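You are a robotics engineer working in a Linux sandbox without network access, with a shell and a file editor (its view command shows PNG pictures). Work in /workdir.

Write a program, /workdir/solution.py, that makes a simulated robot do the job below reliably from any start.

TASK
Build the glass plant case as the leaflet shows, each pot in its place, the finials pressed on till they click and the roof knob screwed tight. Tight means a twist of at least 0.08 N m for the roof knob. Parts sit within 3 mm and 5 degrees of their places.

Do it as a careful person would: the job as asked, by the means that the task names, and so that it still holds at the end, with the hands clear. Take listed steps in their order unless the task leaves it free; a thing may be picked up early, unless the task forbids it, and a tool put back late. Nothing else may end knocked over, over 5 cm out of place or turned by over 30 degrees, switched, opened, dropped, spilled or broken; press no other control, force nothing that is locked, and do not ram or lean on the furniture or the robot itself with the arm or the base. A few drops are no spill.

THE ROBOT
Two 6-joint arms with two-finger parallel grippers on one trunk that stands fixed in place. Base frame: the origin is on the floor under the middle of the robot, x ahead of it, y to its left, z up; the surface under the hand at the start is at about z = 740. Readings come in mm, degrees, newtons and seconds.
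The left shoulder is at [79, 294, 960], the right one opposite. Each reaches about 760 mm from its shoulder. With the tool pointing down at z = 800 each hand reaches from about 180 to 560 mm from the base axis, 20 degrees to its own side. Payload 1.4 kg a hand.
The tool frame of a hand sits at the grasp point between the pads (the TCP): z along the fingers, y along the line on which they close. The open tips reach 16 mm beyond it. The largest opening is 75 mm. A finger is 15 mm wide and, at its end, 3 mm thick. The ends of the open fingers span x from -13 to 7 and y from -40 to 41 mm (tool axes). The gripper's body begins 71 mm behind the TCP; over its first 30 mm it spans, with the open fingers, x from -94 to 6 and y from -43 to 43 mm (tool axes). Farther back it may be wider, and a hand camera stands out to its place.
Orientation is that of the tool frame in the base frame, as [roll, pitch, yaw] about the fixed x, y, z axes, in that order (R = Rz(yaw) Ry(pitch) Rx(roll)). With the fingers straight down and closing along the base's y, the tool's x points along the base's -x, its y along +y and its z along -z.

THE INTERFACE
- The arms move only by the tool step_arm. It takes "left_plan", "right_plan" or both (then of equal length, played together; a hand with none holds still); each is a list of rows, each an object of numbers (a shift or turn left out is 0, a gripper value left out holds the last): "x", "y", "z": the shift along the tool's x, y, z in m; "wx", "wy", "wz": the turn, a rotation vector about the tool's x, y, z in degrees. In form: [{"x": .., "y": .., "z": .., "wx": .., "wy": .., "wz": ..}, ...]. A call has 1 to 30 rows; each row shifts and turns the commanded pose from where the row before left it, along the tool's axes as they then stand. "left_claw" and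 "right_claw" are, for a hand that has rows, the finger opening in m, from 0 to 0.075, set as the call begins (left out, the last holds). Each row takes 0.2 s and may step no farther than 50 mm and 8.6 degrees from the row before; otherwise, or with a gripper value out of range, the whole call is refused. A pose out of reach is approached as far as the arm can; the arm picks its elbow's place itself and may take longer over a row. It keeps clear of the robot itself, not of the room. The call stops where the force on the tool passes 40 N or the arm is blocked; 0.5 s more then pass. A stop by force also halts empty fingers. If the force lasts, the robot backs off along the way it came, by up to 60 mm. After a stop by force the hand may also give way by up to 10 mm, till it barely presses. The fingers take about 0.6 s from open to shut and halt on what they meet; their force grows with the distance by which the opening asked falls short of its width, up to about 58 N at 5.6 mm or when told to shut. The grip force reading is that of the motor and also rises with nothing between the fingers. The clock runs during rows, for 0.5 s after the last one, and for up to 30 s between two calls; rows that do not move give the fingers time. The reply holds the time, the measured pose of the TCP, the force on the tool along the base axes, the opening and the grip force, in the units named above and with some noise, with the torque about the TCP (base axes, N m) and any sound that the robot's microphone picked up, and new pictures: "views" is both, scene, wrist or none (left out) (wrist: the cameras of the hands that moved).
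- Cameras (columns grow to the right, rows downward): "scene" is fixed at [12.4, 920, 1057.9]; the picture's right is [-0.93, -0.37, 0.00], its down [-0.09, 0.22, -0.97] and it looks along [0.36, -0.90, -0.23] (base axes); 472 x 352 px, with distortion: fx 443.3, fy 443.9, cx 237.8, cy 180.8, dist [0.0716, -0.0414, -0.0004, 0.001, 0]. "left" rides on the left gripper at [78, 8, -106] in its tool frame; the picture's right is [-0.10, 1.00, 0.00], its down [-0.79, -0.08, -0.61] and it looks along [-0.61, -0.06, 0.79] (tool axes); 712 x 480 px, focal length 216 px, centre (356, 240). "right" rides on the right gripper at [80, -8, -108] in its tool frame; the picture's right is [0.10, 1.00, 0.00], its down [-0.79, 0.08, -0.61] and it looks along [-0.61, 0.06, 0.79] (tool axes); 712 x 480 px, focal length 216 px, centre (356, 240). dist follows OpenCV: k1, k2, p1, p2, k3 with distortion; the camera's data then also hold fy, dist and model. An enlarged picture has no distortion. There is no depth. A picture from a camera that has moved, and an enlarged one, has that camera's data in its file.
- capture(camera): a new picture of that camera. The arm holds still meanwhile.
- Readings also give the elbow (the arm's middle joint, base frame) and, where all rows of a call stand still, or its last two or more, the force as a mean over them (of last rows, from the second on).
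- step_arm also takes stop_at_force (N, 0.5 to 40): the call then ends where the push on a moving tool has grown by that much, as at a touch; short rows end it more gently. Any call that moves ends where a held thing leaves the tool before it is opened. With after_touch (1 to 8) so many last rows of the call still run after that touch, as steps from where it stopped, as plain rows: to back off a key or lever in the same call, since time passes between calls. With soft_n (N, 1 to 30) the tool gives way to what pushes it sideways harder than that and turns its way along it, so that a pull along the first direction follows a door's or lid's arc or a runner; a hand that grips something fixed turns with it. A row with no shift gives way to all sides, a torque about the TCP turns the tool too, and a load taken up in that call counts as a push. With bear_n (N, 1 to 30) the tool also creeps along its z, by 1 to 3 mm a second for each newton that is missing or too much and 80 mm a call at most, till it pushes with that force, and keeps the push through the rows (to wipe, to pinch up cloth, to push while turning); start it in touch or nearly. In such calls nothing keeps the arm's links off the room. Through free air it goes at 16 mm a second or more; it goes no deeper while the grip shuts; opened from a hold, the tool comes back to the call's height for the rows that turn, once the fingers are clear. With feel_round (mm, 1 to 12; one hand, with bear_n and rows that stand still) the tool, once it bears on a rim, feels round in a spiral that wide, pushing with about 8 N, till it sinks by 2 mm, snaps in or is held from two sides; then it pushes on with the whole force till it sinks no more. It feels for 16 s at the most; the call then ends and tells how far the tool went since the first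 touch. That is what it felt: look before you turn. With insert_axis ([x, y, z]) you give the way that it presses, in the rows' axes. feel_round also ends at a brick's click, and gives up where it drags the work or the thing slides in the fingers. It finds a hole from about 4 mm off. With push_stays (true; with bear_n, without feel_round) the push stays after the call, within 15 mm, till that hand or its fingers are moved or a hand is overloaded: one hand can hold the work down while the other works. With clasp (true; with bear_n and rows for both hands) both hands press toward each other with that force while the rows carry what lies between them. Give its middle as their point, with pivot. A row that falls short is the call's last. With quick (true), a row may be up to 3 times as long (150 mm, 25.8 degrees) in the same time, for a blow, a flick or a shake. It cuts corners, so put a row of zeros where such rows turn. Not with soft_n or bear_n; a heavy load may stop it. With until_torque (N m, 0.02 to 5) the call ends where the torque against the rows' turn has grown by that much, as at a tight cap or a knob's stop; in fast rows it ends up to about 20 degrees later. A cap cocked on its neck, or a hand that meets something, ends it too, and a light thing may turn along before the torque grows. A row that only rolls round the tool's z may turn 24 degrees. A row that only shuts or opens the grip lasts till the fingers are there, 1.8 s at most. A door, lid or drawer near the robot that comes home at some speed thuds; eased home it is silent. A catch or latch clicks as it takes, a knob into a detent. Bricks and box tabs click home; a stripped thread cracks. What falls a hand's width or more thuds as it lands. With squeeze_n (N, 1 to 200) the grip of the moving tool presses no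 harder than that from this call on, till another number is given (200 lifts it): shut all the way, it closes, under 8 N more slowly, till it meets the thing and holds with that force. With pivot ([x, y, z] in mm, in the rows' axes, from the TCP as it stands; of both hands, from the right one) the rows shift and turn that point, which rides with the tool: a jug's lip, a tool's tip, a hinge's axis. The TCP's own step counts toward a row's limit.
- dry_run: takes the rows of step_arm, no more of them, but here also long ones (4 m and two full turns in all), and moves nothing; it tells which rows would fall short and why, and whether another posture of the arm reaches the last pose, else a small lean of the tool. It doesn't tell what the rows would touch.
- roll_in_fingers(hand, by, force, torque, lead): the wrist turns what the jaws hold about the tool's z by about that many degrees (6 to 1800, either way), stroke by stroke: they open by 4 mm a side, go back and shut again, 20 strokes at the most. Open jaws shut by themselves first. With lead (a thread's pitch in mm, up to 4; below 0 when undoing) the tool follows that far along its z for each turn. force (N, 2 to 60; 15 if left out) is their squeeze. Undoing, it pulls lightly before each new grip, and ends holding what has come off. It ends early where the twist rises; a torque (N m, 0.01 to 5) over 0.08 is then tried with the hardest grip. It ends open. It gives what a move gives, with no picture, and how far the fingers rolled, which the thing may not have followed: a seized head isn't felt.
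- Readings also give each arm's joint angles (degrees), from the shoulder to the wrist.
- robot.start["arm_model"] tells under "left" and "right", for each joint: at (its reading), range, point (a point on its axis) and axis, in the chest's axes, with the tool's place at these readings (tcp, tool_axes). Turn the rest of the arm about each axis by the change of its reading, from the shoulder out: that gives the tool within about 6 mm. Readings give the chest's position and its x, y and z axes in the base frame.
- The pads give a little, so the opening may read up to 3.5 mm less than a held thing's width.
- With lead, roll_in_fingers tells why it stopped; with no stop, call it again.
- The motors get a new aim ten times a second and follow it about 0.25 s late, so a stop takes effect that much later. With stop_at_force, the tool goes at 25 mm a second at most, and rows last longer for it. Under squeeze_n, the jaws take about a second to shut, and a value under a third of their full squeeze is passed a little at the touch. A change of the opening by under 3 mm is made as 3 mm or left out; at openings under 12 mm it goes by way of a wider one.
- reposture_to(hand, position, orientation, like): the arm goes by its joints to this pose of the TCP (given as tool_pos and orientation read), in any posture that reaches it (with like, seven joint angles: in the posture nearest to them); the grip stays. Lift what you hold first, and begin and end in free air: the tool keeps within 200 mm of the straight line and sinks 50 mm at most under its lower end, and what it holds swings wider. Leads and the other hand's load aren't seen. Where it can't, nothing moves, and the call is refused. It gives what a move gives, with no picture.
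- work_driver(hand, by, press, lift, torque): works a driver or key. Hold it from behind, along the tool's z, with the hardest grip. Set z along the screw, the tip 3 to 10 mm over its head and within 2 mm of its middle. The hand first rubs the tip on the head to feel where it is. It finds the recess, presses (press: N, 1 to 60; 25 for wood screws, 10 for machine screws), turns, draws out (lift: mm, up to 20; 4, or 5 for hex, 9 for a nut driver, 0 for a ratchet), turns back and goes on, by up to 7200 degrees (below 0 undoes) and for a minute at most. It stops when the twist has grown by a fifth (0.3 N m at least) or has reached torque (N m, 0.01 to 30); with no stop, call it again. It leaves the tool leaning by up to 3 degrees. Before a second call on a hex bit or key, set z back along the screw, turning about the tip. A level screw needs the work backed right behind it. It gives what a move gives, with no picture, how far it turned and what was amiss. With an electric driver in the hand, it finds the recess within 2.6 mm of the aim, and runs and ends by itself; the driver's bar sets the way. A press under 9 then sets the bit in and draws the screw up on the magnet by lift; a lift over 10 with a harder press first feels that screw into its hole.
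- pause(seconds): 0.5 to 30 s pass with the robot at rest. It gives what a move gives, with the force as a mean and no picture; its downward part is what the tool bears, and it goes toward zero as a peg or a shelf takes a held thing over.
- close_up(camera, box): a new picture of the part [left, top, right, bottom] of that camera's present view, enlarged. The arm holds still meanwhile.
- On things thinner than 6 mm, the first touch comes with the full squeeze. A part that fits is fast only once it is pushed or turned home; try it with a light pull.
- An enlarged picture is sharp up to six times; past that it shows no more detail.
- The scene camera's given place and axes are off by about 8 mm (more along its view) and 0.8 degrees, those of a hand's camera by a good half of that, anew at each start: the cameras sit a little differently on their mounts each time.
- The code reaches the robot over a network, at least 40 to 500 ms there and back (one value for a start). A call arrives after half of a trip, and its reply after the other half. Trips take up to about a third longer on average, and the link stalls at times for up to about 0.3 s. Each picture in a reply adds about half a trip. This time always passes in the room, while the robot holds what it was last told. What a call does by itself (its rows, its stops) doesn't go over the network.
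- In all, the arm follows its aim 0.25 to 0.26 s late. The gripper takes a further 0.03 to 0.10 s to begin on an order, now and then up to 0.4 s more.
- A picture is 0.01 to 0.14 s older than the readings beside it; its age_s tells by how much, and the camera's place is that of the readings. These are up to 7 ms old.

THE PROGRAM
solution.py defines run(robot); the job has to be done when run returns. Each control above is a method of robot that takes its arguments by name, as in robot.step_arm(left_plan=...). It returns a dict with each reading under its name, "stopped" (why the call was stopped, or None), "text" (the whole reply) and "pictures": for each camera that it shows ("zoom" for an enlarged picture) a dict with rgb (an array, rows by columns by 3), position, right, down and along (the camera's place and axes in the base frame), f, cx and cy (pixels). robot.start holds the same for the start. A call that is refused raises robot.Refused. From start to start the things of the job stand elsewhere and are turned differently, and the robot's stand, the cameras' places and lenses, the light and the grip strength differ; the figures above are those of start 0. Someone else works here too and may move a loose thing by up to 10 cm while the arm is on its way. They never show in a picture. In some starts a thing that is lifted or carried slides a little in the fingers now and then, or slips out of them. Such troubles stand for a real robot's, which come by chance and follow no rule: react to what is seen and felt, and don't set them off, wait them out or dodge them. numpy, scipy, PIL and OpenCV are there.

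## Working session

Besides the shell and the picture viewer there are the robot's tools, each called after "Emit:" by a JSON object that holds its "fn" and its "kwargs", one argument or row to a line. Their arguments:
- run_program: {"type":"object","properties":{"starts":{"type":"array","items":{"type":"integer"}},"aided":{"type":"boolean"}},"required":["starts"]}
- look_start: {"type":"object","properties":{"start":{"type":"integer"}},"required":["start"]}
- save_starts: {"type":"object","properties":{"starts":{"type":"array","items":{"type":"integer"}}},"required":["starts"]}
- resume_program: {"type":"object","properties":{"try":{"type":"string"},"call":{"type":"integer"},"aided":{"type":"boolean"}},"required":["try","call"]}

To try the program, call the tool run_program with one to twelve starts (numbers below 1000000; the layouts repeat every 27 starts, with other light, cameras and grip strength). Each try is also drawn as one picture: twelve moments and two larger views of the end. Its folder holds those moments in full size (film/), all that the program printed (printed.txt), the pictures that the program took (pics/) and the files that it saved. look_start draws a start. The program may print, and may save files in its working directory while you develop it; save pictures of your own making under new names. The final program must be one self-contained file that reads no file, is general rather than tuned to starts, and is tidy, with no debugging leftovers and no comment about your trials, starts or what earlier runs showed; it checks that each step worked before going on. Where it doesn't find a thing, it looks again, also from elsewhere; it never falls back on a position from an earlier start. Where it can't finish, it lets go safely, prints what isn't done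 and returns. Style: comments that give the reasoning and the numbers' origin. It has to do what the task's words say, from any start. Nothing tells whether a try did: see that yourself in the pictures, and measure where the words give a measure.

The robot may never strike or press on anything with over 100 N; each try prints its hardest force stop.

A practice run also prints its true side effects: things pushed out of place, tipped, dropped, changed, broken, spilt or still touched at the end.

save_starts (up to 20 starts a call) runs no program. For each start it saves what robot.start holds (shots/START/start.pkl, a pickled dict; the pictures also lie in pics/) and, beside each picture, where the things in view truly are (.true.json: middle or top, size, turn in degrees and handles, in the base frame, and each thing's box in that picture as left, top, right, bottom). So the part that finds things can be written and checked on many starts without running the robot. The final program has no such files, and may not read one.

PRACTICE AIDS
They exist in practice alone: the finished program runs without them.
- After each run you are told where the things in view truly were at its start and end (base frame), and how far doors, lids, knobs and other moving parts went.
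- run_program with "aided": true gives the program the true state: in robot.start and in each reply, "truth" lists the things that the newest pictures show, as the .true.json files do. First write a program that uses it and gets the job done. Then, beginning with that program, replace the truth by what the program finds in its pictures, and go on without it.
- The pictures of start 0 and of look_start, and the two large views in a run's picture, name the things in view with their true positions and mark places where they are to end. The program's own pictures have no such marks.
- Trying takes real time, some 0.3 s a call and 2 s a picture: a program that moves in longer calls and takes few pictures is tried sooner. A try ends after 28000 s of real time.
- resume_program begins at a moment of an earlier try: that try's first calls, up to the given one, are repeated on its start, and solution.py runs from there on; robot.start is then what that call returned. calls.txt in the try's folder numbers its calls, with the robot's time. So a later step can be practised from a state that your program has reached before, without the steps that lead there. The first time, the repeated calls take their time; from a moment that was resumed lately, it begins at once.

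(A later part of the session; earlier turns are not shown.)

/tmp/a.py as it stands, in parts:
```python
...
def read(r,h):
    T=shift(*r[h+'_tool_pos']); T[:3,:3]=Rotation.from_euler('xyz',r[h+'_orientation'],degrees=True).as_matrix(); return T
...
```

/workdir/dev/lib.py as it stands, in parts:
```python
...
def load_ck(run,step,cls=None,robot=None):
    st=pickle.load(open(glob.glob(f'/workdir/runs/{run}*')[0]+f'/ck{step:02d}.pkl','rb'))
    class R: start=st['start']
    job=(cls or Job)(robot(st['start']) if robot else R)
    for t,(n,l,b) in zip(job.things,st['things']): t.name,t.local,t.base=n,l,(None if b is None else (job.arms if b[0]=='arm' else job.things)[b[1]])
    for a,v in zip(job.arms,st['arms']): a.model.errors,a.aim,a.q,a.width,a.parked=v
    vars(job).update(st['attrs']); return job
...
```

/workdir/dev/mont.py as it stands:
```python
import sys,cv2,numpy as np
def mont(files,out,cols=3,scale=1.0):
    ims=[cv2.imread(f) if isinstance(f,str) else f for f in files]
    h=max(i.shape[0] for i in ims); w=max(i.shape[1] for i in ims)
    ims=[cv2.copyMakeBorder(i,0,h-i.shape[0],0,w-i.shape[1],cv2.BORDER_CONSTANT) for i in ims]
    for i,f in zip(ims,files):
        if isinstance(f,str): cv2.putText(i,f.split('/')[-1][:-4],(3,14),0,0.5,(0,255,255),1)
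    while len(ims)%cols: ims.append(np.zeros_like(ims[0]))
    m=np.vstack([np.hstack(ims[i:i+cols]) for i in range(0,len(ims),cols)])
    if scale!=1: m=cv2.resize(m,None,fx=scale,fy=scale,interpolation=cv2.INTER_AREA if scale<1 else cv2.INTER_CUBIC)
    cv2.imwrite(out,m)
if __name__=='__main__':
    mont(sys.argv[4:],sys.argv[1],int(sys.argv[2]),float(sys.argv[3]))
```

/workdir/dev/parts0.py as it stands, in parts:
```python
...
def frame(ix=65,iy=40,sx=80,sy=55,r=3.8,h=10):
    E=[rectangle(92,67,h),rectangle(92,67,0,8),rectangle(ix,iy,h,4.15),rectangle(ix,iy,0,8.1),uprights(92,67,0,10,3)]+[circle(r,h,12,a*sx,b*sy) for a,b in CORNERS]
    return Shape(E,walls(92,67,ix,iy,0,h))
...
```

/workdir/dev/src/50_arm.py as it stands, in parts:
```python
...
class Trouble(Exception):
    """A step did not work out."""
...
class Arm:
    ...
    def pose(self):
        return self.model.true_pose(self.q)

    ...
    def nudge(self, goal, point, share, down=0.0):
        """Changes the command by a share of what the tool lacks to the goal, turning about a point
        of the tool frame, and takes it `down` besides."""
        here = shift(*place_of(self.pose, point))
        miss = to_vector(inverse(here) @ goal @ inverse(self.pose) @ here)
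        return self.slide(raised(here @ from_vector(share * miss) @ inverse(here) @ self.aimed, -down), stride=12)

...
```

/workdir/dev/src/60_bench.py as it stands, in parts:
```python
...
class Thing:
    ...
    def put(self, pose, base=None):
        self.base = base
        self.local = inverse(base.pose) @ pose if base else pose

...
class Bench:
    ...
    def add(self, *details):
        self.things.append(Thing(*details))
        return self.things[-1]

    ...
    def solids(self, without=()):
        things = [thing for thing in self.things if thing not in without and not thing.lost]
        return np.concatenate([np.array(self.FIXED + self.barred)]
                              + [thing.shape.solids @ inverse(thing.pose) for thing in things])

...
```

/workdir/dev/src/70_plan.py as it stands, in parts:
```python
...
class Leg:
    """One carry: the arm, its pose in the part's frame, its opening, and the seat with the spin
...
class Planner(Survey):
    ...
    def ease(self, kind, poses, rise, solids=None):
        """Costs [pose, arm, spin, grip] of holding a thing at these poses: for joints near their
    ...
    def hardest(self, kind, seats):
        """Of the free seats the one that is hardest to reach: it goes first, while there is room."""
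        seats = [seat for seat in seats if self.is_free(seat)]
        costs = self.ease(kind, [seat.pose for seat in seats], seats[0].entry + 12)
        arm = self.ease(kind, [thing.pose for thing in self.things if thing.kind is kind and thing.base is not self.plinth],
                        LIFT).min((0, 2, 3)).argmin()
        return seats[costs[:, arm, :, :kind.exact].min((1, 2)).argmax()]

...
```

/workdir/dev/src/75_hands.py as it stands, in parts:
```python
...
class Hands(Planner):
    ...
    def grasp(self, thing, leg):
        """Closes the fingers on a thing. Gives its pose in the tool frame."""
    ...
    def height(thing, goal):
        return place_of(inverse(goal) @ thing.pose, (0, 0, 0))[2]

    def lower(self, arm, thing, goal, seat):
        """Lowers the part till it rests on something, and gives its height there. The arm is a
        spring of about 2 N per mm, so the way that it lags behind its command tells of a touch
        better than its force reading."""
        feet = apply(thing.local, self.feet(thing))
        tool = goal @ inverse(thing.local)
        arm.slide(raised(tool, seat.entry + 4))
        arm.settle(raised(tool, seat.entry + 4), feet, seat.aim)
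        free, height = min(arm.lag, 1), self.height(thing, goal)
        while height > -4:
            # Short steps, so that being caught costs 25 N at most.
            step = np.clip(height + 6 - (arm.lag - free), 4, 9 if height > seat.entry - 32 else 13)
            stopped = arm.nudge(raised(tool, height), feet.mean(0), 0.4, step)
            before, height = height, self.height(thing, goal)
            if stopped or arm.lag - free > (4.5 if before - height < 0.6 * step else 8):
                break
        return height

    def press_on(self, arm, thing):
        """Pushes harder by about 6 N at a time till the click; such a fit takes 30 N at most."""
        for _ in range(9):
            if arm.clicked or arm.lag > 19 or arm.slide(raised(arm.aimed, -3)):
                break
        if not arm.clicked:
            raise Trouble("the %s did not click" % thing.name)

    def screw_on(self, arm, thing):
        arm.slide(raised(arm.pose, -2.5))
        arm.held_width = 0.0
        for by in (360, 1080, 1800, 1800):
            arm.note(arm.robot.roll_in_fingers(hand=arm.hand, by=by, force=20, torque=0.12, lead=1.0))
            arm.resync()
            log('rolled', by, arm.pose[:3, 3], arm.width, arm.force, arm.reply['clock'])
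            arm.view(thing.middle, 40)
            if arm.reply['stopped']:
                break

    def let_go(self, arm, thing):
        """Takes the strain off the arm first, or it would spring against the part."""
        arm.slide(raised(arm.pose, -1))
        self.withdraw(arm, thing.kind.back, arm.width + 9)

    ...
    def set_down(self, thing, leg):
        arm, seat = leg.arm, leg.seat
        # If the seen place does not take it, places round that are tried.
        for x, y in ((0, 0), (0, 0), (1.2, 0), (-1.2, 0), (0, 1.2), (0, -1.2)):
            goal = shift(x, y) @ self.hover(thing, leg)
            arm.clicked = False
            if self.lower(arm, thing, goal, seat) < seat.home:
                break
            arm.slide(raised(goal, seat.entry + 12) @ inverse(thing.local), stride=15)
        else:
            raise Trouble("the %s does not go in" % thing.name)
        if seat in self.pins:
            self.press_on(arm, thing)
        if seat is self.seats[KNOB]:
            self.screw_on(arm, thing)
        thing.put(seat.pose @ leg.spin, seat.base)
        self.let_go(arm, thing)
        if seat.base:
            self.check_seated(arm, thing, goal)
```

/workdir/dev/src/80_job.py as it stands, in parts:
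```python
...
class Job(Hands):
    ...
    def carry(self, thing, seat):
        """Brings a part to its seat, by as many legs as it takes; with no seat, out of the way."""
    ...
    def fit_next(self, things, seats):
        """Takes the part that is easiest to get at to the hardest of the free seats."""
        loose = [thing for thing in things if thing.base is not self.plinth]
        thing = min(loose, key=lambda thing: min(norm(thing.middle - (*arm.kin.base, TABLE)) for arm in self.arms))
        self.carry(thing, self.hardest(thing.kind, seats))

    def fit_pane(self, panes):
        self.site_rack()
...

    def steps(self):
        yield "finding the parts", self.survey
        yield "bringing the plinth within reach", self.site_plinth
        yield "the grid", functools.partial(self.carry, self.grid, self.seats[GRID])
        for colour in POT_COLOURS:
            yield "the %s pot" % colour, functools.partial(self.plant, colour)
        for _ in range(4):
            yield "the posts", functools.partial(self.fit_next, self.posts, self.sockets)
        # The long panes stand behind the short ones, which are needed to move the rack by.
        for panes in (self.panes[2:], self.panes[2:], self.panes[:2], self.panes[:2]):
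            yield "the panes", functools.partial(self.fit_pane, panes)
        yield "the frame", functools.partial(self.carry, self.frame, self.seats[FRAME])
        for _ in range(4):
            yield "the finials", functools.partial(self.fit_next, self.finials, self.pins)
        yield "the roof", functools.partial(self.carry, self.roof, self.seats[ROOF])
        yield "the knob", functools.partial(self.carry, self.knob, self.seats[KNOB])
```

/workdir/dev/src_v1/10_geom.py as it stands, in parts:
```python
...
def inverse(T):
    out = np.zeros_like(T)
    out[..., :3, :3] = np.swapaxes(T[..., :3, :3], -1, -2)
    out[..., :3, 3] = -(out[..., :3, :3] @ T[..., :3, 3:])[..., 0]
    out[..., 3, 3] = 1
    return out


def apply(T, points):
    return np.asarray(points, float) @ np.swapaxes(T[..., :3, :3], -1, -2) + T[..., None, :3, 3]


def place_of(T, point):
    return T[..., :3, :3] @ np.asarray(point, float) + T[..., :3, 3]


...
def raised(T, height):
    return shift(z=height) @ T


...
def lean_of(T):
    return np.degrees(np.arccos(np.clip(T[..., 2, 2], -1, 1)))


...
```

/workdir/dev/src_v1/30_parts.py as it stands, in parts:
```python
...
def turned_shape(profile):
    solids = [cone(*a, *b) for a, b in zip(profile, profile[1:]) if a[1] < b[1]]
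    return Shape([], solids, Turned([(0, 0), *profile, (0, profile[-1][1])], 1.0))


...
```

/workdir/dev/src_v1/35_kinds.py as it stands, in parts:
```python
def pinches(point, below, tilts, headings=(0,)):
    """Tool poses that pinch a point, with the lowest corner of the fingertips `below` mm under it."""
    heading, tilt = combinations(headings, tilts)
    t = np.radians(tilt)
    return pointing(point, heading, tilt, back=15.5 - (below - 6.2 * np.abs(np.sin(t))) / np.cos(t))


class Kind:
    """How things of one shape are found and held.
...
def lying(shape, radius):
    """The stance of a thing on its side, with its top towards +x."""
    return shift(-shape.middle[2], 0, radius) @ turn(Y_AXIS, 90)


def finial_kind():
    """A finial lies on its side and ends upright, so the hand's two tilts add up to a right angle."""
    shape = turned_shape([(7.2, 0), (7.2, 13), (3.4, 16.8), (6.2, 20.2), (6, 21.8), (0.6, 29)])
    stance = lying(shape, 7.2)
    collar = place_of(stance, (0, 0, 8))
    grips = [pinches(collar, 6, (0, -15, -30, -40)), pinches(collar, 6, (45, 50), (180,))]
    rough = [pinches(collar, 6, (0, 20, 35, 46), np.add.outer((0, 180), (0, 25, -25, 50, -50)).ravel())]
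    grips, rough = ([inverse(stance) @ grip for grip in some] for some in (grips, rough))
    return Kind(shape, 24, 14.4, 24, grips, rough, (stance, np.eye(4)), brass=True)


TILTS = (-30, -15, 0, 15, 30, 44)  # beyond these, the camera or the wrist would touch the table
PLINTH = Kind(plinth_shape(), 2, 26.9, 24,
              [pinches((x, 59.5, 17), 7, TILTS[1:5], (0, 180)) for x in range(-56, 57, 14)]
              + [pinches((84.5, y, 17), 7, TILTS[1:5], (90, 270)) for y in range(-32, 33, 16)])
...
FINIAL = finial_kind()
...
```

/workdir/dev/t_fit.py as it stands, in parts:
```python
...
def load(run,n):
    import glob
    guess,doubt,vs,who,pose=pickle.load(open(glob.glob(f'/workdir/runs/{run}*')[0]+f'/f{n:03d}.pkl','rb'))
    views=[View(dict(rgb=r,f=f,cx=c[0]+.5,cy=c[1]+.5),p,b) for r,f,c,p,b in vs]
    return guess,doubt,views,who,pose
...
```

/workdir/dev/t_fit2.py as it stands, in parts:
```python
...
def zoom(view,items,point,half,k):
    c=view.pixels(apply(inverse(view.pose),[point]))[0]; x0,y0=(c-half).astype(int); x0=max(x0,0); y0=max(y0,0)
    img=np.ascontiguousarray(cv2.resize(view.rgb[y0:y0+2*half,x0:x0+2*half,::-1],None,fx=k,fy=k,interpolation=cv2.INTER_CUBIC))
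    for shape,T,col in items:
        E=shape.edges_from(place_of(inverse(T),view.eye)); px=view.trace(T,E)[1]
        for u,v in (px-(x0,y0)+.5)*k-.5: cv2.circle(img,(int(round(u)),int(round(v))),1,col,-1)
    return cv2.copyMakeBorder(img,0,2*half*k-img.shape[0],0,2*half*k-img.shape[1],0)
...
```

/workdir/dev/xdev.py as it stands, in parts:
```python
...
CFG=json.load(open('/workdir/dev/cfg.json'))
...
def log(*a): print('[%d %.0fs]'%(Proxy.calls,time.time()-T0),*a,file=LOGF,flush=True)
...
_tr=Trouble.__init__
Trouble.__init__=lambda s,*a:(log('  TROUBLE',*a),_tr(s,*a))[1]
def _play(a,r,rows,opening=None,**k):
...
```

View /tmp/m.png

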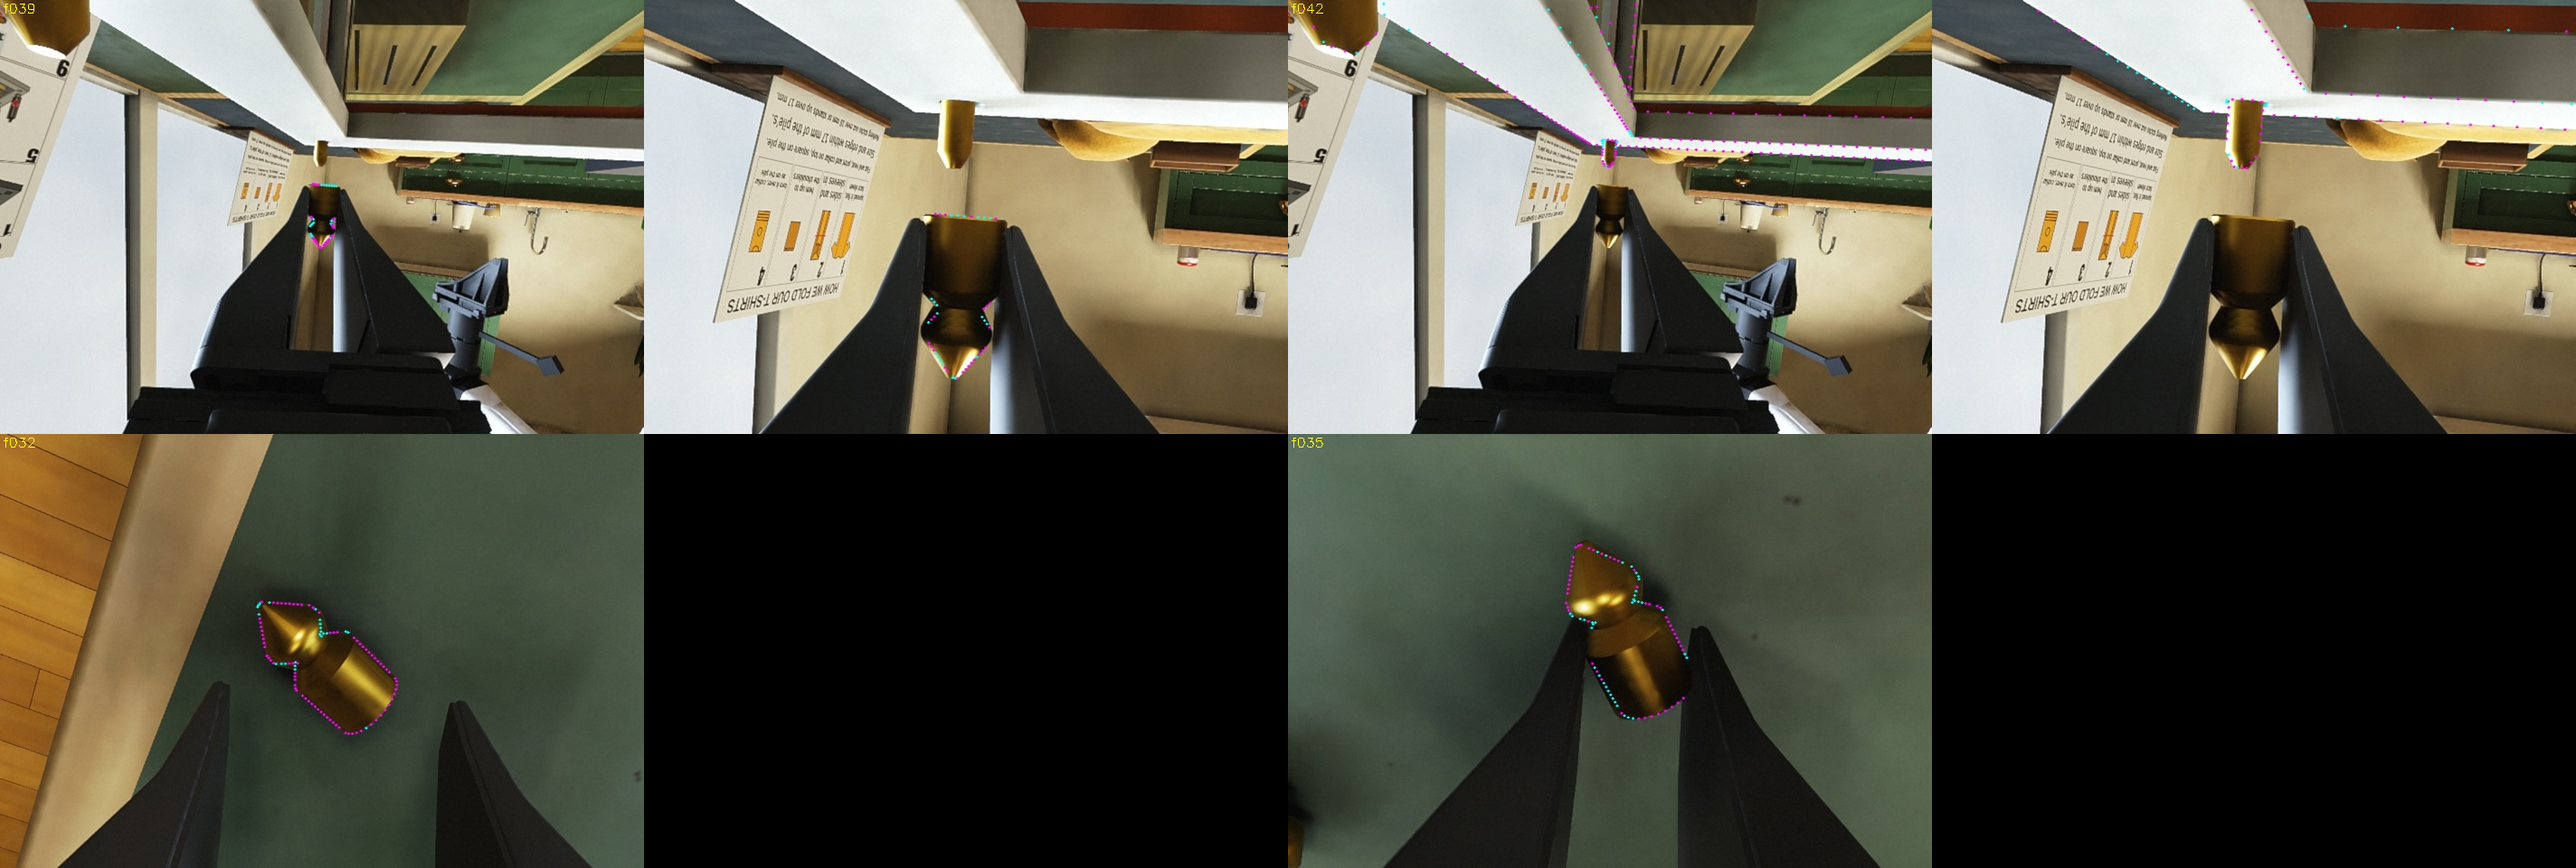

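```bash
cd /workdir/dev && python3 - <<'E'
import re
p='src/35_kinds.py'; s=open(p).read()
old=s[s.index('def finial_kind():'):s.index('TILTS = ')]
new='''def finial_kind():
    """A finial lies on its side and ends upright, so the hand's two tilts add up to a right angle.
    It is held at the top of its collar, which keeps the fingertips off the frame."""
    shape = turned_shape([(7.2, 0), (7.2, 13), (3.4, 16.8), (6.2, 20.2), (6, 21.8), (0.6, 29)])
    stance = lying(shape, 7.2)
    collar, middle = apply(stance, [(0, 0, 11.5), (0, 0, 7)])
    grips = [pinches(collar, 6, (0, -15, -30, -40)), pinches(collar, 6, (45, 50), (180,))]
    rough = [pinches(middle, 6, (0, 20, 35, 46), np.add.outer((0, 180), (0, 25, -25, 50, -50)).ravel())]
    grips, rough = ([inverse(stance) @ grip for grip in some] for some in (grips, rough))
    grips.append(pinches((0, 0, 10), 6, (-15, 0, 15, 30)))
    return Kind(shape, 24, 14.4, 30, grips, rough, (stance, np.eye(4)), brass=True)


'''
s=s.replace(old,new); open(p,'w').write(s)
p='src/75_hands.py'; s=open(p).read()
old=s[s.index('    def press_on('):s.index('    def screw_on(')]
new='''    def press_on(self, arm, thing, most):
        """Pushes harder and harder, till the click or by `most` newtons. The wrist gives way under
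        the push, so the tool is steered back to its line at each step."""
        tool, free = arm.pose, min(arm.force[2], 3)
        for _ in range(14):
            if arm.clicked or arm.force[2] - free > most:
                break
            if arm.nudge(raised(tool, arm.pose[2, 3] - tool[2, 3]), thing.local[:3, 3], 0.7, 3):
                break

'''
s=s.replace(old,new)
s=s.replace("            self.press_on(arm, thing)\n","            self.press_on(arm, thing, 14)\n")
s=s.replace("""        free, height = min(arm.lag, 1), self.height(thing, goal)
""","""        free, height, weight = min(arm.lag, 1), self.height(thing, goal), arm.force[2]
""")
s=s.replace("""            if stopped or arm.lag - free > (4.5 if before - height < 0.6 * step else 8):
""","""            slight = 2.5 if arm.force[2] - weight > 9 else 4.5 if before - height < 0.6 * step else 8
            if stopped or arm.lag - free > slight:
""")
open(p,'w').write(s)
p='src/80_job.py'; s=open(p).read()
s=s.replace('''    def steps(self):''','''    def fit_finial(self):
        """The leaning hand that brings a finial can't push hard, so unless it has clicked at once
        it is gripped anew from above."""
        finial = self.fit_next(self.finials, self.pins)
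        arm = self.leg.arm
        for whim in (0, 0.2, 0.4):
            if arm.clicked:
                return
            costs = self.ease(FINIAL, finial.pose, 0, self.solids([finial]))[0, ..., :FINIAL.exact]
            costs += self.rng.uniform(0, whim, costs.shape)
            arm, spin, grip = np.unravel_index(costs.argmin(), costs.shape)
            arm = self.arms[arm]
            leg = Leg(arm, FINIAL.spins[spin] @ FINIAL.grips[grip], FINIAL.openings[grip], None)
            arm.clicked, seated = False, finial.pose
            finial.local, finial.base = self.grasp(finial, leg), arm
            self.press_on(arm, finial, 34)
            finial.put(seated, self.plinth)
            self.let_go(arm, finial)
        if not arm.clicked:
            raise Trouble("a finial did not click")

    def steps(self):''')
s=s.replace("""        self.carry(thing, self.hardest(thing.kind, seats))
""","""        self.carry(thing, self.hardest(thing.kind, seats))
        return thing
""")
s=s.replace("functools.partial(self.fit_next, self.finials, self.pins)","self.fit_finial")
open(p,'w').write(s)
p='xdev.py'; s=open(p).read()
s=s.replace("Trouble.__init__=lambda s,*a:(log('  TROUBLE',*a),_tr(s,*a))[1]","""class Halt(Exception): pass
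NTR=[0]
def _trouble(s,*a):
    log('  TROUBLE',*a); _tr(s,*a); NTR[0]+=1
    if NTR[0]>=CFG.get('halt',999): raise Halt(*a)
Trouble.__init__=_trouble""")
open(p,'w').write(s)
E
cat > t_fin.py <<'E'
from lib import *
job=load_ck('023',16)
for g in FINIAL.grips[:FINIAL.exact]:
    tips=apply(g,[(6.3,0,15.5),(-6,0,15.5)]); print('lean %.0f'%(180-lean_of(g)),tips[:,[0,2]].ravel())
for s in job.pins:
    c=job.ease(FINIAL,s.pose,23,job.solids())[0,...,:FINIAL.exact]; print(s.pose[:3,3],c.min(1))
E
python3 t_fin.py; python3 cfg.py ck=023:16 moves=1 keep=1 halt=3
```

```text
lean 90 [ 6.   5.2  6.  17.5]
lean 75 [ 2.76  4.24  5.95 16.12]
lean 60 [-0.25  4.37  5.9  15.02]
lean 50 [-2.03  4.98  5.87 14.41]
lean 45 [ 6.07 14.34 -2.63  5.64]
lean 40 [ 6.08 14.06 -3.35  6.15]
lean 15 [-7.26  7.24  4.62  4.05]
lean 0 [-6.3  4.   6.   4. ]
lean 15 [-4.91  3.97  6.97  7.16]
lean 30 [-3.78  3.95  6.87 10.1 ]
[444.7  117.67 884.  ] [[1.83 1.11 0.56 0.4  0.37 0.31 0.25 0.39 0.18 0.24]
 [ inf 1.44 0.55 0.4   inf 0.55  inf  inf  inf 0.3 ]]
[284.72 120.38 884.  ] [[ inf 1.32 0.58 0.4  0.36 0.29 0.21 0.21 0.17 0.24]
 [ inf  inf 0.55 0.39 0.45 0.39 0.37 0.68 0.21 0.24]]
[282.86  10.4  884.  ] [[ inf  inf 0.61 0.4  0.36 0.29 0.22 0.24 0.17 0.24]
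 [ inf 1.15 0.56 0.4  0.36 0.29 0.23 0.23 0.17 0.24]]
[442.84   7.69 884.  ] [[ inf 1.2  0.57 0.42  inf 0.38 0.34  inf 0.24 0.24]
 [1.71 1.11 0.55 0.39 0.39 0.33 0.32  inf 0.24 0.24]]
try 023_start0 call 501
```

Emit:
{"fn": "resume_program", "kwargs": {
  "try": "023_start0",
  "call": 501
}}

```text
start 0: the program ran to its end; ended at 986 s after 16 calls; force stops 0; side effects: case finial0 is still touched; picture: runs/024_start0/film.png
truly, at the start (base frame, mm): case plinth middle [496.0, 80.0, 752.0], turned 24.0 degrees; pot grid middle [286.0, 249.0, 758.0], turned -98.0 degrees; orange thumb pot middle [206.0, 394.0, 773.0], turned 180.0 degrees; blue thumb pot middle [338.0, 504.0, 773.0], turned 42.0 degrees; yellow thumb pot middle [442.0, 477.0, 773.0], turned -97.0 degrees; white thumb pot middle [279.0, 395.0, 773.0], turned 50.0 degrees; corner post middle [348.0, -360.0, 819.0], turned -93.0 degrees; corner post middle [394.0, -363.0, 819.0], turned -93.0 degrees; corner post middle [440.0, -365.0, 819.0], turned -93.0 degrees; corner post middle [485.0, -368.0, 819.0], turned -93.0 degrees; short pane middle [379.0, 348.0, 799.0], turned -95.0 degrees; short pane middle [415.0, 345.0, 799.0], turned -95.0 degrees; long pane middle [451.0, 342.0, 799.0], turned -95.0 degrees; long pane middle [486.0, 338.0, 799.0], turned -95.0 degrees; top frame middle [348.0, -180.0, 745.0], turned -87.0 degrees; glazed roof middle [576.0, -248.0, 775.0], turned 85.0 degrees
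truly, at the end (base frame, mm): case plinth middle [357.0, 66.0, 752.0], turned 0.0 degrees; pot grid middle [356.0, 66.0, 764.0], turned -180.0 degrees; orange thumb pot middle [319.0, 87.0, 779.0], turned 44.0 degrees; blue thumb pot middle [393.0, 88.0, 779.0], turned 119.0 degrees; yellow thumb pot middle [321.0, 43.0, 779.0], turned 27.0 degrees; white thumb pot middle [393.0, 43.0, 779.0], turned -81.0 degrees; corner post middle [437.0, 121.0, 821.0], turned 0.0 degrees; corner post middle [437.0, 11.0, 821.0], turned -90.0 degrees; corner post middle [277.0, 121.0, 821.0], turned 0.0 degrees; corner post middle [276.0, 11.0, 821.0], turned 0.0 degrees; short pane middle [437.0, 65.0, 818.0], turned 90.0 degrees; short pane middle [277.0, 66.0, 818.0], turned 90.0 degrees; long pane middle [357.0, 11.0, 818.0], turned 180.0 degrees; long pane middle [357.0, 121.0, 818.0], turned 180.0 degrees; top frame middle [356.0, 66.0, 879.0], turned 0.0 degrees; glazed roof middle [576.0, -248.0, 775.0], turned 85.0 degrees
step 16 the finials call 517 th(arm, thing, seat) @ leg.spin
           ~~~~~~~~~~~~~^^^^^^^^^^^^^^^^^^
  File "solution.py", line 1893, in see_both
    thing.put(self.see([thing], views, doubt), arm)
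              ~~~~~~~~^^^^^^^^^^^^^^^^^^^^^^^
  File "solution.py", line 2217, in g
    try: r=f(self,*a,**k)
           ~^^^^^^^^^^^^^
  File "solution.py", line 1802, in see
    raise Trouble("the %s is not where it was expected" % things[0].name)
          ~~~~~~~^^^^^^^^^^^^^^^^^^^^^^^^^^^^^^^^^^^^^^^^^^^^^^^^^^^^^^^^
  File "solution.py", line 2238, in _trouble
    if NTR[0]>=CFG.get('halt',999): raise Halt(*a)
                                    ^^^^^^^^^^^^^^
<run_path>.Halt: the finial is not where it was expected
```

```bash
cd /workdir; cat runs/024_start0/trace.txt; python3 dev/mont.py /tmp/m.png 3 0.8 runs/024_start0/f003.jpg runs/024_start0/f004.jpg runs/024_start0/f006.jpg
```

```text
[0 332s] begin 20:58:57
[501 332s] STEP 16 the finials
[501 333s]  leg finial left from [ 249. -215.  758.] lean 20 to [ 362. -112.  758.] lean 20 table
[502 339s]       mv 19 at [ 224.7  -508.16 1005.73] lag [-0.28  1.78 -4.27] rot 0.3 F [-1.2  0.7 -0.9] w 32.4
[503 342s]       mv 23 at [ 230.32 -185.2   864.18] lag [-2.61 -0.62  1.59] rot 0.2 F [-1.8  3.5 -1. ] w 13.3
[504 344s]   look [ 243. -216.  747.]
[504 344s]     judge finial 0.84 [ 257.78 -221.01  748.95] [0.52 0.35 0.11]
[505 346s]       mv 6 at [ 245.32 -205.62  787.02] lag [-1.66 -0.72  0.97] rot 0.4 F [-2.1  4.4  1.7] w 38.2
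[506 347s]    fit#1 finial sh 0.75 n 76 su 1.8 d [-0.29  1.33  2.62 -0.19 -0.06 -0.29] sd [0.33 0.29 0.21 0.38 0.32 0.33]
[506 347s]    fit#2 finial sh 0.74 n 75 su 0.8 d [-0.44  1.72  2.99 -0.11  0.33 -0.75] sd [0.34 0.3  0.25 0.67 0.75 0.99]
[506 347s]    fit#3 finial sh 0.72 n 73 su 0.7 d [-0.57  1.85  3.07  0.14  1.25 -1.53] sd [0.35 0.31 0.31 0.82 0.95 2.3 ]
[507 348s]       mv 4 at [ 246.99 -213.88  761.15] lag [-2.85 -0.61  0.71] rot 0.4 F [-1.4  4.4  0. ] w 38.2
[508 349s]       mv 2 at [ 248.6  -213.82  759.86] lag [-3.25 -0.97 -0.08] rot 0.4 F [ 1.6 -4.8  0.2] w 38.2
[509 350s]       mv 2 at [ 249.66 -213.12  759.67] lag [-3.06 -0.64 -0.66] rot 0.3 F [ 0.9 -1.9 -1.7] w 38.2
[510 351s]       mv 1 at [ 249.34 -213.3   759.62] lag [-3.38 -0.82 -0.72] rot 0.1 F [ 2.5 -3.9  0.3] w 14.0
[511 353s]       mv 5 at [ 250.36 -212.48  787.49] lag [-2.36  0.01 -1.82] rot 0.1 F [-0.8  0.8 -1.2] w 14.0
[512 362s]       mv 25 at [ 360.2  -115.08  770.31] lag [-1.45 -3.1   1.26] rot 0.4 F [-0.6 -0.4  0.5] w 14.0
[513 363s]    fit#4 finial(held) sh 0.16 n 10 su 1.3 d [ 0.79  0.59  1.09  0.05 -0.2   0.05] sd [0.58 0.65 0.41 0.56 0.95 1.15]
[513 363s]    fit#5 finial(held) sh 0.19 n 12 su 0.7 d [ 1.4   1.04  0.35 -0.88  0.23 -0.02] sd [0.95 1.18 0.66 1.41 2.34 3.15]
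[513 363s]    fit#6 finial(held) sh 0.25 n 16 su 1.4 d [ -1.86  -1.83   2.11 -10.68   6.24  -1.32] sd [0.58 1.03 0.69 1.31 0.84 5.78]
[513 363s]   TROUBLE the finial is not where it was expected
[513 364s]  leg finial left from [ 360. -115.  771.] lean 20 to [325. 436. 758.] lean 20 table
[514 373s]       mv 28 at [323.2  434.6  772.22] lag [-1.39 -0.98  3.13] rot 0.3 F [-0.2 -0.9  0.4] w 14.0
[515 375s]    fit#7 finial(held) sh 0.23 n 15 su 1.4 d [ 0.73  0.79  1.02 -0.06 -0.15  0.05] sd [0.5  0.59 0.37 0.54 0.64 0.99]
[515 375s]    fit#8 finial(held) sh 0.23 n 15 su 1.1 d [ 1.07  1.42  0.03 -3.1   0.86  0.06] sd [0.88 1.19 0.71 1.42 1.3  2.68]
[515 375s]    fit#9 finial(held) sh 0.30 n 19 su 1.9 d [  2.81   3.49  -2.87 -13.76   4.27  -3.33] sd [0.53 1.04 0.86 2.53 1.59 5.77]
[515 375s]   TROUBLE the finial is not where it was expected
[515 376s]  leg finial left from [323. 435. 773.] lean 20 to [292. 454. 758.] lean 20 table
[516 380s]       mv 4 at [290.65 453.37 771.7 ] lag [-1.14 -0.09  2.63] rot 0.1 F [-0.8 -1.   0.3] w 14.0
[517 381s]    fit#10 finial(held) sh 0.19 n 12 su 1.4 d [ 0.69  0.73  1.   -0.41 -0.01  0.11] sd [0.57 0.67 0.4  0.55 0.81 1.07]
[517 381s]    fit#11 finial(held) sh 0.25 n 16 su 1.7 d [ 0.17  0.22  0.69 -6.05  2.18 -0.03] sd [0.75 1.08 0.66 1.29 1.14 2.63]
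[517 381s]    fit#12 finial(held) sh 0.23 n 11 su 1.8 d [ 0.84  8.23  2.51  8.35 -1.99 -2.46] sd [2.18 1.91 1.09 1.46 2.5  6.09]
[517 381s]   TROUBLE the finial is not where it was expected
```

View /tmp/m.png

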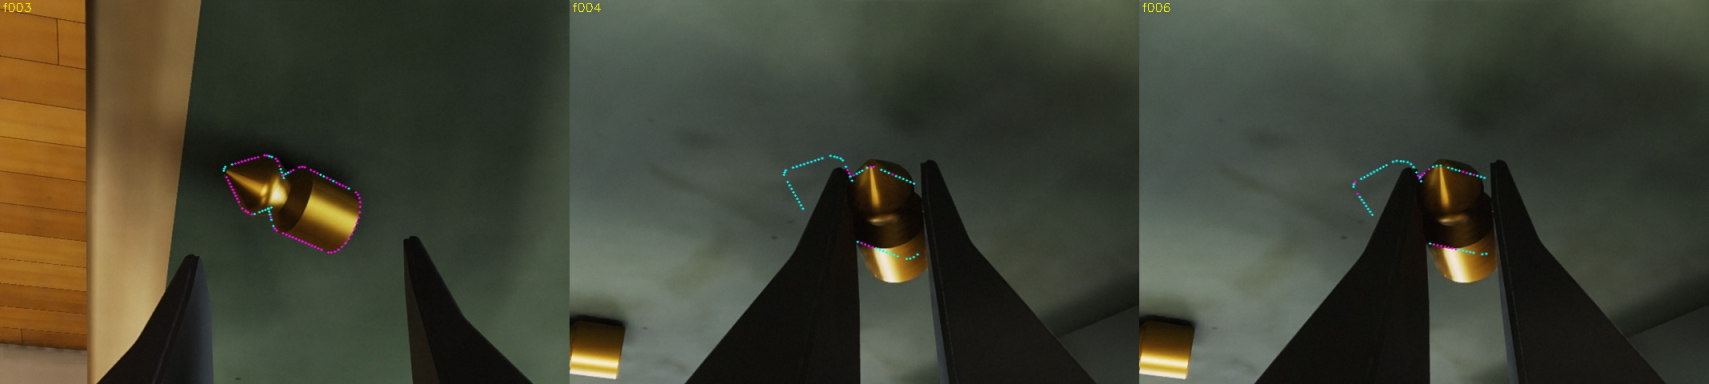

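```bash
cd /workdir/dev; cat t_fit.py t_fit2.py | head -60; cat src/40_vision.py
```

```text
from lib import *
import pickle,sys
def load(run,n):
    import glob
    guess,doubt,vs,who,pose=pickle.load(open(glob.glob(f'/workdir/runs/{run}*')[0]+f'/f{n:03d}.pkl','rb'))
    views=[View(dict(rgb=r,f=f,cx=c[0]+.5,cy=c[1]+.5),p,b) for r,f,c,p,b in vs]
    return guess,doubt,views,who,pose
if __name__=='__main__':
  for n in (15,18,21,24,26,28,30):
    guess,doubt,views,who,pose=load('016',n)
    hp=load('016',n-1)[4]
    k=np.argmin([norm(place_of(pose,(x,y,24))-hp[:3,3]) for x,y in SOCKETS]); s=(*SOCKETS[k],24)
    print(n,'post foot',hp[:3,3],'socket',place_of(pose,s))
    pots=[POT.shape.opaque@inverse(guess@shift(x,y,6)) for x,y in GRID_HOLES]+[GRID.shape.opaque@inverse(guess@shift(z=6))]
    vs=[v.behind(np.concatenate(pots)) for v in views]
    for name,use in (('both',vs),('v0',vs[:1]),('v1',vs[1:])):
        f=fit_pose(PLINTH.shape,guess,doubt,use); print('   plinth only',name,'%.2f %d'%(f.share,f.count),place_of(f.pose,s),f.spread)
    near=copy.copy(PLINTH.shape); near.edges=near.edges[norm(near.edges[:,:3]-s,axis=1)<45]
    f=fit_pose(near,f.pose,doubt*0.5,vs,rough=False); print('   near','%.2f %d'%(f.share,f.count),place_of(f.pose,s),f.spread)
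from t_fit import *
def zoom(view,items,point,half,k):
    c=view.pixels(apply(inverse(view.pose),[point]))[0]; x0,y0=(c-half).astype(int); x0=max(x0,0); y0=max(y0,0)
    img=np.ascontiguousarray(cv2.resize(view.rgb[y0:y0+2*half,x0:x0+2*half,::-1],None,fx=k,fy=k,interpolation=cv2.INTER_CUBIC))
    for shape,T,col in items:
        E=shape.edges_from(place_of(inverse(T),view.eye)); px=view.trace(T,E)[1]
        for u,v in (px-(x0,y0)+.5)*k-.5: cv2.circle(img,(int(round(u)),int(round(v))),1,col,-1)
    return cv2.copyMakeBorder(img,0,2*half*k-img.shape[0],0,2*half*k-img.shape[1],0)
if __name__=='__main__':
    g,d,views,who,hp=load('016',23); pp=load('016',24)[4]
    v=views[0]; print(v.f,v.centre,v.eye,hp)
    it=[(POST.shape,hp,(255,0,255)),(PLINTH.shape,pp,(0,255,255))]
    cv2.imwrite('/tmp/z.png',np.hstack([zoom(v,it,place_of(hp,(0,0,10)),45,7),zoom(v,it,place_of(hp,(0,0,130)),63,5)]))


# ---------------------------------------------------------------------------------------------
# Seeing: a part is found by laying its edges on the edges of a picture
# ---------------------------------------------------------------------------------------------

DIRECTIONS = 8  # edge directions told apart in the coarse search


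class View:
    """One picture, with the camera's pose and the solids that may stand in its way."""

    def __init__(self, picture, pose, blockers=()):
        self.rgb = picture["rgb"]
        self.f = picture["f"]
        self.centre = np.array([picture["cx"], picture["cy"]]) - 0.5  # pixel 0 spans 0 to 1
        self.size = np.array(self.rgb.shape[1::-1])
        self.pose, self.eye = pose, pose[:3, 3]
        self.blockers = np.reshape(blockers, (-1, PLANES, 4))
        # The root evens out the contrast between dark and light parts.
        smooth = cv2.GaussianBlur(16 * np.sqrt(self.rgb.astype(np.float32) + 8), (0, 0), 0.9)
        self.dx = cv2.Sobel(smooth, -1, 1, 0, scale=0.125)
        self.dy = cv2.Sobel(smooth, -1, 0, 1, scale=0.125)
        # Most pixels show no edge, so the median gradient is the camera's grain.
        grain = np.median(np.sqrt((self.dx[::4, ::4] ** 2 + self.dy[::4, ::4] ** 2).sum(-1)))
        self.faint = max(2.2 * grain, 1.5)
        self.distances = self.distance_maps()

    def distance_maps(self):
        """For each direction, the pixels to the nearest edge that runs about that way."""
        dx, dy = (np.int16(8 * d) for d in (self.dx, self.dy))
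        is_edge = cv2.Canny(dx, dy, 8 * self.faint, 14 * self.faint, L2gradient=True) > 0
        rows, columns = np.nonzero(is_edge)
        gx, gy = self.dx[rows, columns], self.dy[rows, columns]
        angle = 0.5 * np.arctan2(2 * (gx * gy).sum(1), (gx * gx - gy * gy).sum(1)) + np.pi / 2
        maps = []
        for k in range(DIRECTIONS):
            off = (angle / np.pi * DIRECTIONS - k + DIRECTIONS / 2) % DIRECTIONS
            near = np.abs(off - DIRECTIONS / 2) < 0.95
            image = np.ones(is_edge.shape, np.uint8)
            image[rows[near], columns[near]] = 0
            maps.append(cv2.distanceTransform(image, cv2.DIST_L2, 3))
        return np.minimum(maps, 1e3).astype(np.float16)

    def behind(self, solids):
        """The same view, with more that may stand in its way."""
        other = copy.copy(self)
        other.blockers = np.concatenate([self.blockers, solids])
        return other

    def pixels(self, points):
        """Pixels of points in the camera's frame."""
        return points[..., :2] / np.maximum(points[..., 2:], 1e-3) * self.f + self.centre

    def inside(self, pixels, border=3):
        return ((pixels > border) & (pixels < self.size - 1 - border)).all(-1)

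    def shows(self, points):
        """Which points are in the picture and not hidden. The blockers are grown a little, since
        they are only known to a millimetre or so."""
        local = apply(inverse(self.pose), points)
        shown = self.inside(self.pixels(local)) & (local[:, 2] > 20)
        shown[shown] = ~hidden(self.blockers, self.eye, points[shown], 0.8)
        return shown

    def colours(self, points):
        """The shares of red, green and blue at those of the points that the picture shows."""
        shown = self.shows(points)
        columns, rows = self.pixels(apply(inverse(self.pose), points[shown])).round().astype(int).T
        rgb = self.rgb[rows, columns] + 6.0  # so that black counts as grey
        return shown, rgb / rgb.sum(1, keepdims=True)

    def trace(self, T, edges):
        """Camera coordinates, pixels and picture directions of the edges of a part at T."""
        seen_from = inverse(self.pose) @ T
        points = apply(seen_from, edges[:, :3])
        along = edges[:, 3:] @ np.swapaxes(seen_from[..., :3, :3], -1, -2)
        across = along[..., :2] * points[..., 2:] - points[..., :2] * along[..., 2:]
        return points, self.pixels(points), across

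    def edge_distance(self, pixels, directions):
        angle = np.arctan2(directions[..., 1], directions[..., 0])
        k = np.round(angle / np.pi * DIRECTIONS).astype(int) % DIRECTIONS
        at = np.clip(pixels + 0.5, 0, self.size - 1).astype(int)
        return self.distances[k, at[..., 1], at[..., 0]].astype(np.float32)

    def edge_offsets(self, pixels, normals, reach):
        """For each sample, the sub-pixel way along its normal to the likeliest edge, and whether
        there is one."""
        steps = np.arange(-reach - 1, reach + 1.1, 0.5)
        at = (pixels[:, None] + steps[:, None] * normals[:, None]).astype(np.float32)
        dx, dy = (cv2.remap(d, at, None, cv2.INTER_CUBIC) for d in (self.dx, self.dy))
        nx, ny = normals[:, 0, None, None], normals[:, 1, None, None]
        across, along = norm(dx * nx + dy * ny, axis=2), norm(dx * ny - dy * nx, axis=2)
        before, here, after = across[:, :-2], across[:, 1:-1], across[:, 2:]
        peak = (here >= before) & (here > after) & (here > self.faint) & (here > 1.7 * along[:, 1:-1])
        liking = peak * here / (here + 3 * self.faint) * np.exp(-1.5 * (steps[1:-1] / reach) ** 2)
        row, best = np.arange(len(pixels)), liking.argmax(1)
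        a, b, c = before[row, best], here[row, best], after[row, best]
        return steps[best + 1] + 0.25 * (a - c) / np.minimum(a - 2 * b + c, -1e-6), peak[row, best]


def visible_edges(shape, T, view):
    """The edge samples of a shape at T which this view should show."""
    edges = shape.edges_from(place_of(inverse(T), view.eye))
    points, _, across = view.trace(T, edges)
    edges = edges[norm(across, axis=1) > 0.2 * points[:, 2]]  # not those seen end on
    return edges[view.shows(apply(T, edges[:, :3]))]


def doubt_about(T, frame, spreads):
    """Columns of small motions of the pose T, in its own axes, for independent shifts along and
    turns about the axes of another frame."""
    relative = inverse(T) @ frame
    R, p = relative[:3, :3], relative[:3, 3]
    columns = np.zeros((6, 6))
    columns[:3, :3] = columns[3:, 3:] = R
    columns[:3, 3:] = np.radians(np.cross(p, R.T).T)
    return columns * spreads


def support(view, poses, edges, slack):
    """For each pose, the share of the samples that have an edge within about `slack` mm."""
    points, pixels, across = view.trace(poses, edges)
    allowed = np.maximum(slack * view.f / np.maximum(points[..., 2], 20), 1.8)
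    near = np.maximum(1 - (view.edge_distance(pixels, across) / allowed) ** 2, 0)
    return np.where(view.inside(pixels) & (points[..., 2] > 20), near, 0.2).mean(-1)


def thinned(rows, count):
    return rows[np.linspace(0, len(rows) - 1, min(count, len(rows))).astype(int)]


def edge_slopes(view, T, edges):
    """Pixels and normals of edge samples, and how a small motion of T moves them along the normal."""
    points, pixels, across = view.trace(T, edges)
    normals = unit(np.c_[-across[:, 1], across[:, 0]])
    pull = np.c_[normals, -(normals * points[:, :2]).sum(1) / points[:, 2]] * view.f / points[:, 2:]
    pull = pull @ view.pose[:3, :3].T @ T[:3, :3]
    return pixels, normals, np.c_[pull, np.radians(np.cross(edges[:, :3], pull))]


def settle_roughly(shape, guess, root, views):
    """Random search with a shrinking tolerance, so that no nearby wrong edge holds the fit.
    A pose is guess @ from_vector(root @ u), with u of unit spread. Gives the best few u."""
    sets = [(view, thinned(visible_edges(shape, guess, view), 110)) for view in views]
    sets = [(view, edges) for view, edges in sets if len(edges) > 5]
    if not sets:
        return np.zeros((1, 6))
    moves = np.vstack([edge_slopes(view, guess, edges)[2] @ root * view.trace(guess, edges)[0][:, 2:]
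                       / view.f for view, edges in sets])  # mm per unit of u
    stiffness = moves.T @ moves / len(moves)
    slack = max(0.6 * np.sqrt(np.trace(stiffness)), 0.6)
    rng = np.random.default_rng(0)
    u = np.vstack([np.zeros(6), 1.2 * rng.standard_normal((900, 6))])
    while True:
        poses = guess @ from_vector(u @ root.T)
        score = sum(len(edges) * support(view, poses, edges, slack) for view, edges in sets)
        u = u[np.argsort(0.004 * (u ** 2).sum(1) - score / len(moves))]
        if slack <= 0.6:
            return u[:1]
        slack = max(0.55 * slack, 0.6)
        step = np.linalg.cholesky(np.linalg.inv(8 * stiffness / slack ** 2 + 3 * np.eye(6)))
        u = np.vstack([u[:25], np.repeat(u[:25], 16, 0) + rng.standard_normal((400, 6)) @ step.T])


class Fit:
    """A fitted pose. `share` of the visible edge samples (`count` of them) lie on picture edges;
    `information` is what the pictures alone tell about the pose, `spread` what doubt is left."""

    def __init__(self, pose, share=0.0, count=0, information=None, spread=None, surprise=0.0):
        self.pose, self.share, self.count = pose, share, count
        self.information, self.spread, self.surprise = information, spread, surprise

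    def good(self, share=0.5, count=25):
        return self.share >= share and self.count >= count and self.surprise < 5


def fit_pose(shape, guess, doubt, views, rough=True):
    """The pose near `guess` at which the shape's edges lie best on the views' edges. The columns
    of `doubt` say how the guess may be wrong."""
    root = np.linalg.cholesky(doubt @ doubt.T + 1e-6 * np.eye(6))
    u = settle_roughly(shape, guess, root, views)[0] if rough else np.zeros(6)
    for reach in (5, 3.5, 2.5, 2):
        T = guess @ from_vector(root @ u)
        matches, total = [], 0
        for view in views:
            edges = visible_edges(shape, T, view)
            if len(edges):
                pixels, normals, _ = edge_slopes(view, T, edges)
                offsets, found = view.edge_offsets(pixels, normals, reach)
                matches.append((view, edges[found], (pixels + offsets[:, None] * normals)[found]))
                total += len(edges)
        if sum(len(edges) for _, edges, _ in matches) < 6:
            return Fit(guess)
        for _ in range(3):
            T = guess @ from_vector(root @ u)
            misses, slopes = [], []
            for view, edges, targets in matches:
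                pixels, normals, slope = edge_slopes(view, T, edges)
                misses.append(((pixels - targets) * normals).sum(1))
                slopes.append(slope)
            miss, slope = np.concatenate(misses), np.vstack(slopes)
            # Neighbouring samples err together, so each counts as good to only 1.2 pixels.
            weight = 1 / (1 + (miss / (0.3 * reach)) ** 2) / 1.2 ** 2
            information = slope.T @ (slope * weight[:, None])
            stiffness = root.T @ information @ root + np.eye(6)
            u = u - np.linalg.solve(stiffness, root.T @ slope.T @ (weight * miss) + u)
    count = int((np.abs(miss) < 1.1).sum())
    spread = np.sqrt(np.diag(root @ np.linalg.inv(stiffness) @ root.T))
    return Fit(guess @ from_vector(root @ u), count / total, count, information, spread, norm(u))
```

```bash
cd /workdir/dev; cat > t_fp.py <<'E'
from t_fit2 import *
out=[]
for run,n,vi in (('023',39,1),('023',45,1),('023',31,0),('024',2,0),('023',37,0)):
    g,d,views,who,p=load(run,n); v=views[vi]
    out.append(zoom(v,[(FINIAL.shape,p,(255,0,255))],place_of(p,(0,0,14.5)),100,3))
    print(run,n,v.f,place_of(inverse(p),v.eye))
cv2.imwrite('/tmp/z.png',np.vstack([np.hstack(out[:3]),np.hstack(out[3:]+[0*out[0]])]))
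E
python3 t_fp.py
```

```text
023 39 832.5 [-133.6    -9.68   -1.  ]
023 45 837.1 [-133.89   -9.62    0.65]
023 31 844.9 [-129.01  -46.2    63.79]
024 2 1021.7 [-121.39 -104.46   86.59]
023 37 898.1 [-150.16  -10.84   14.36]
```

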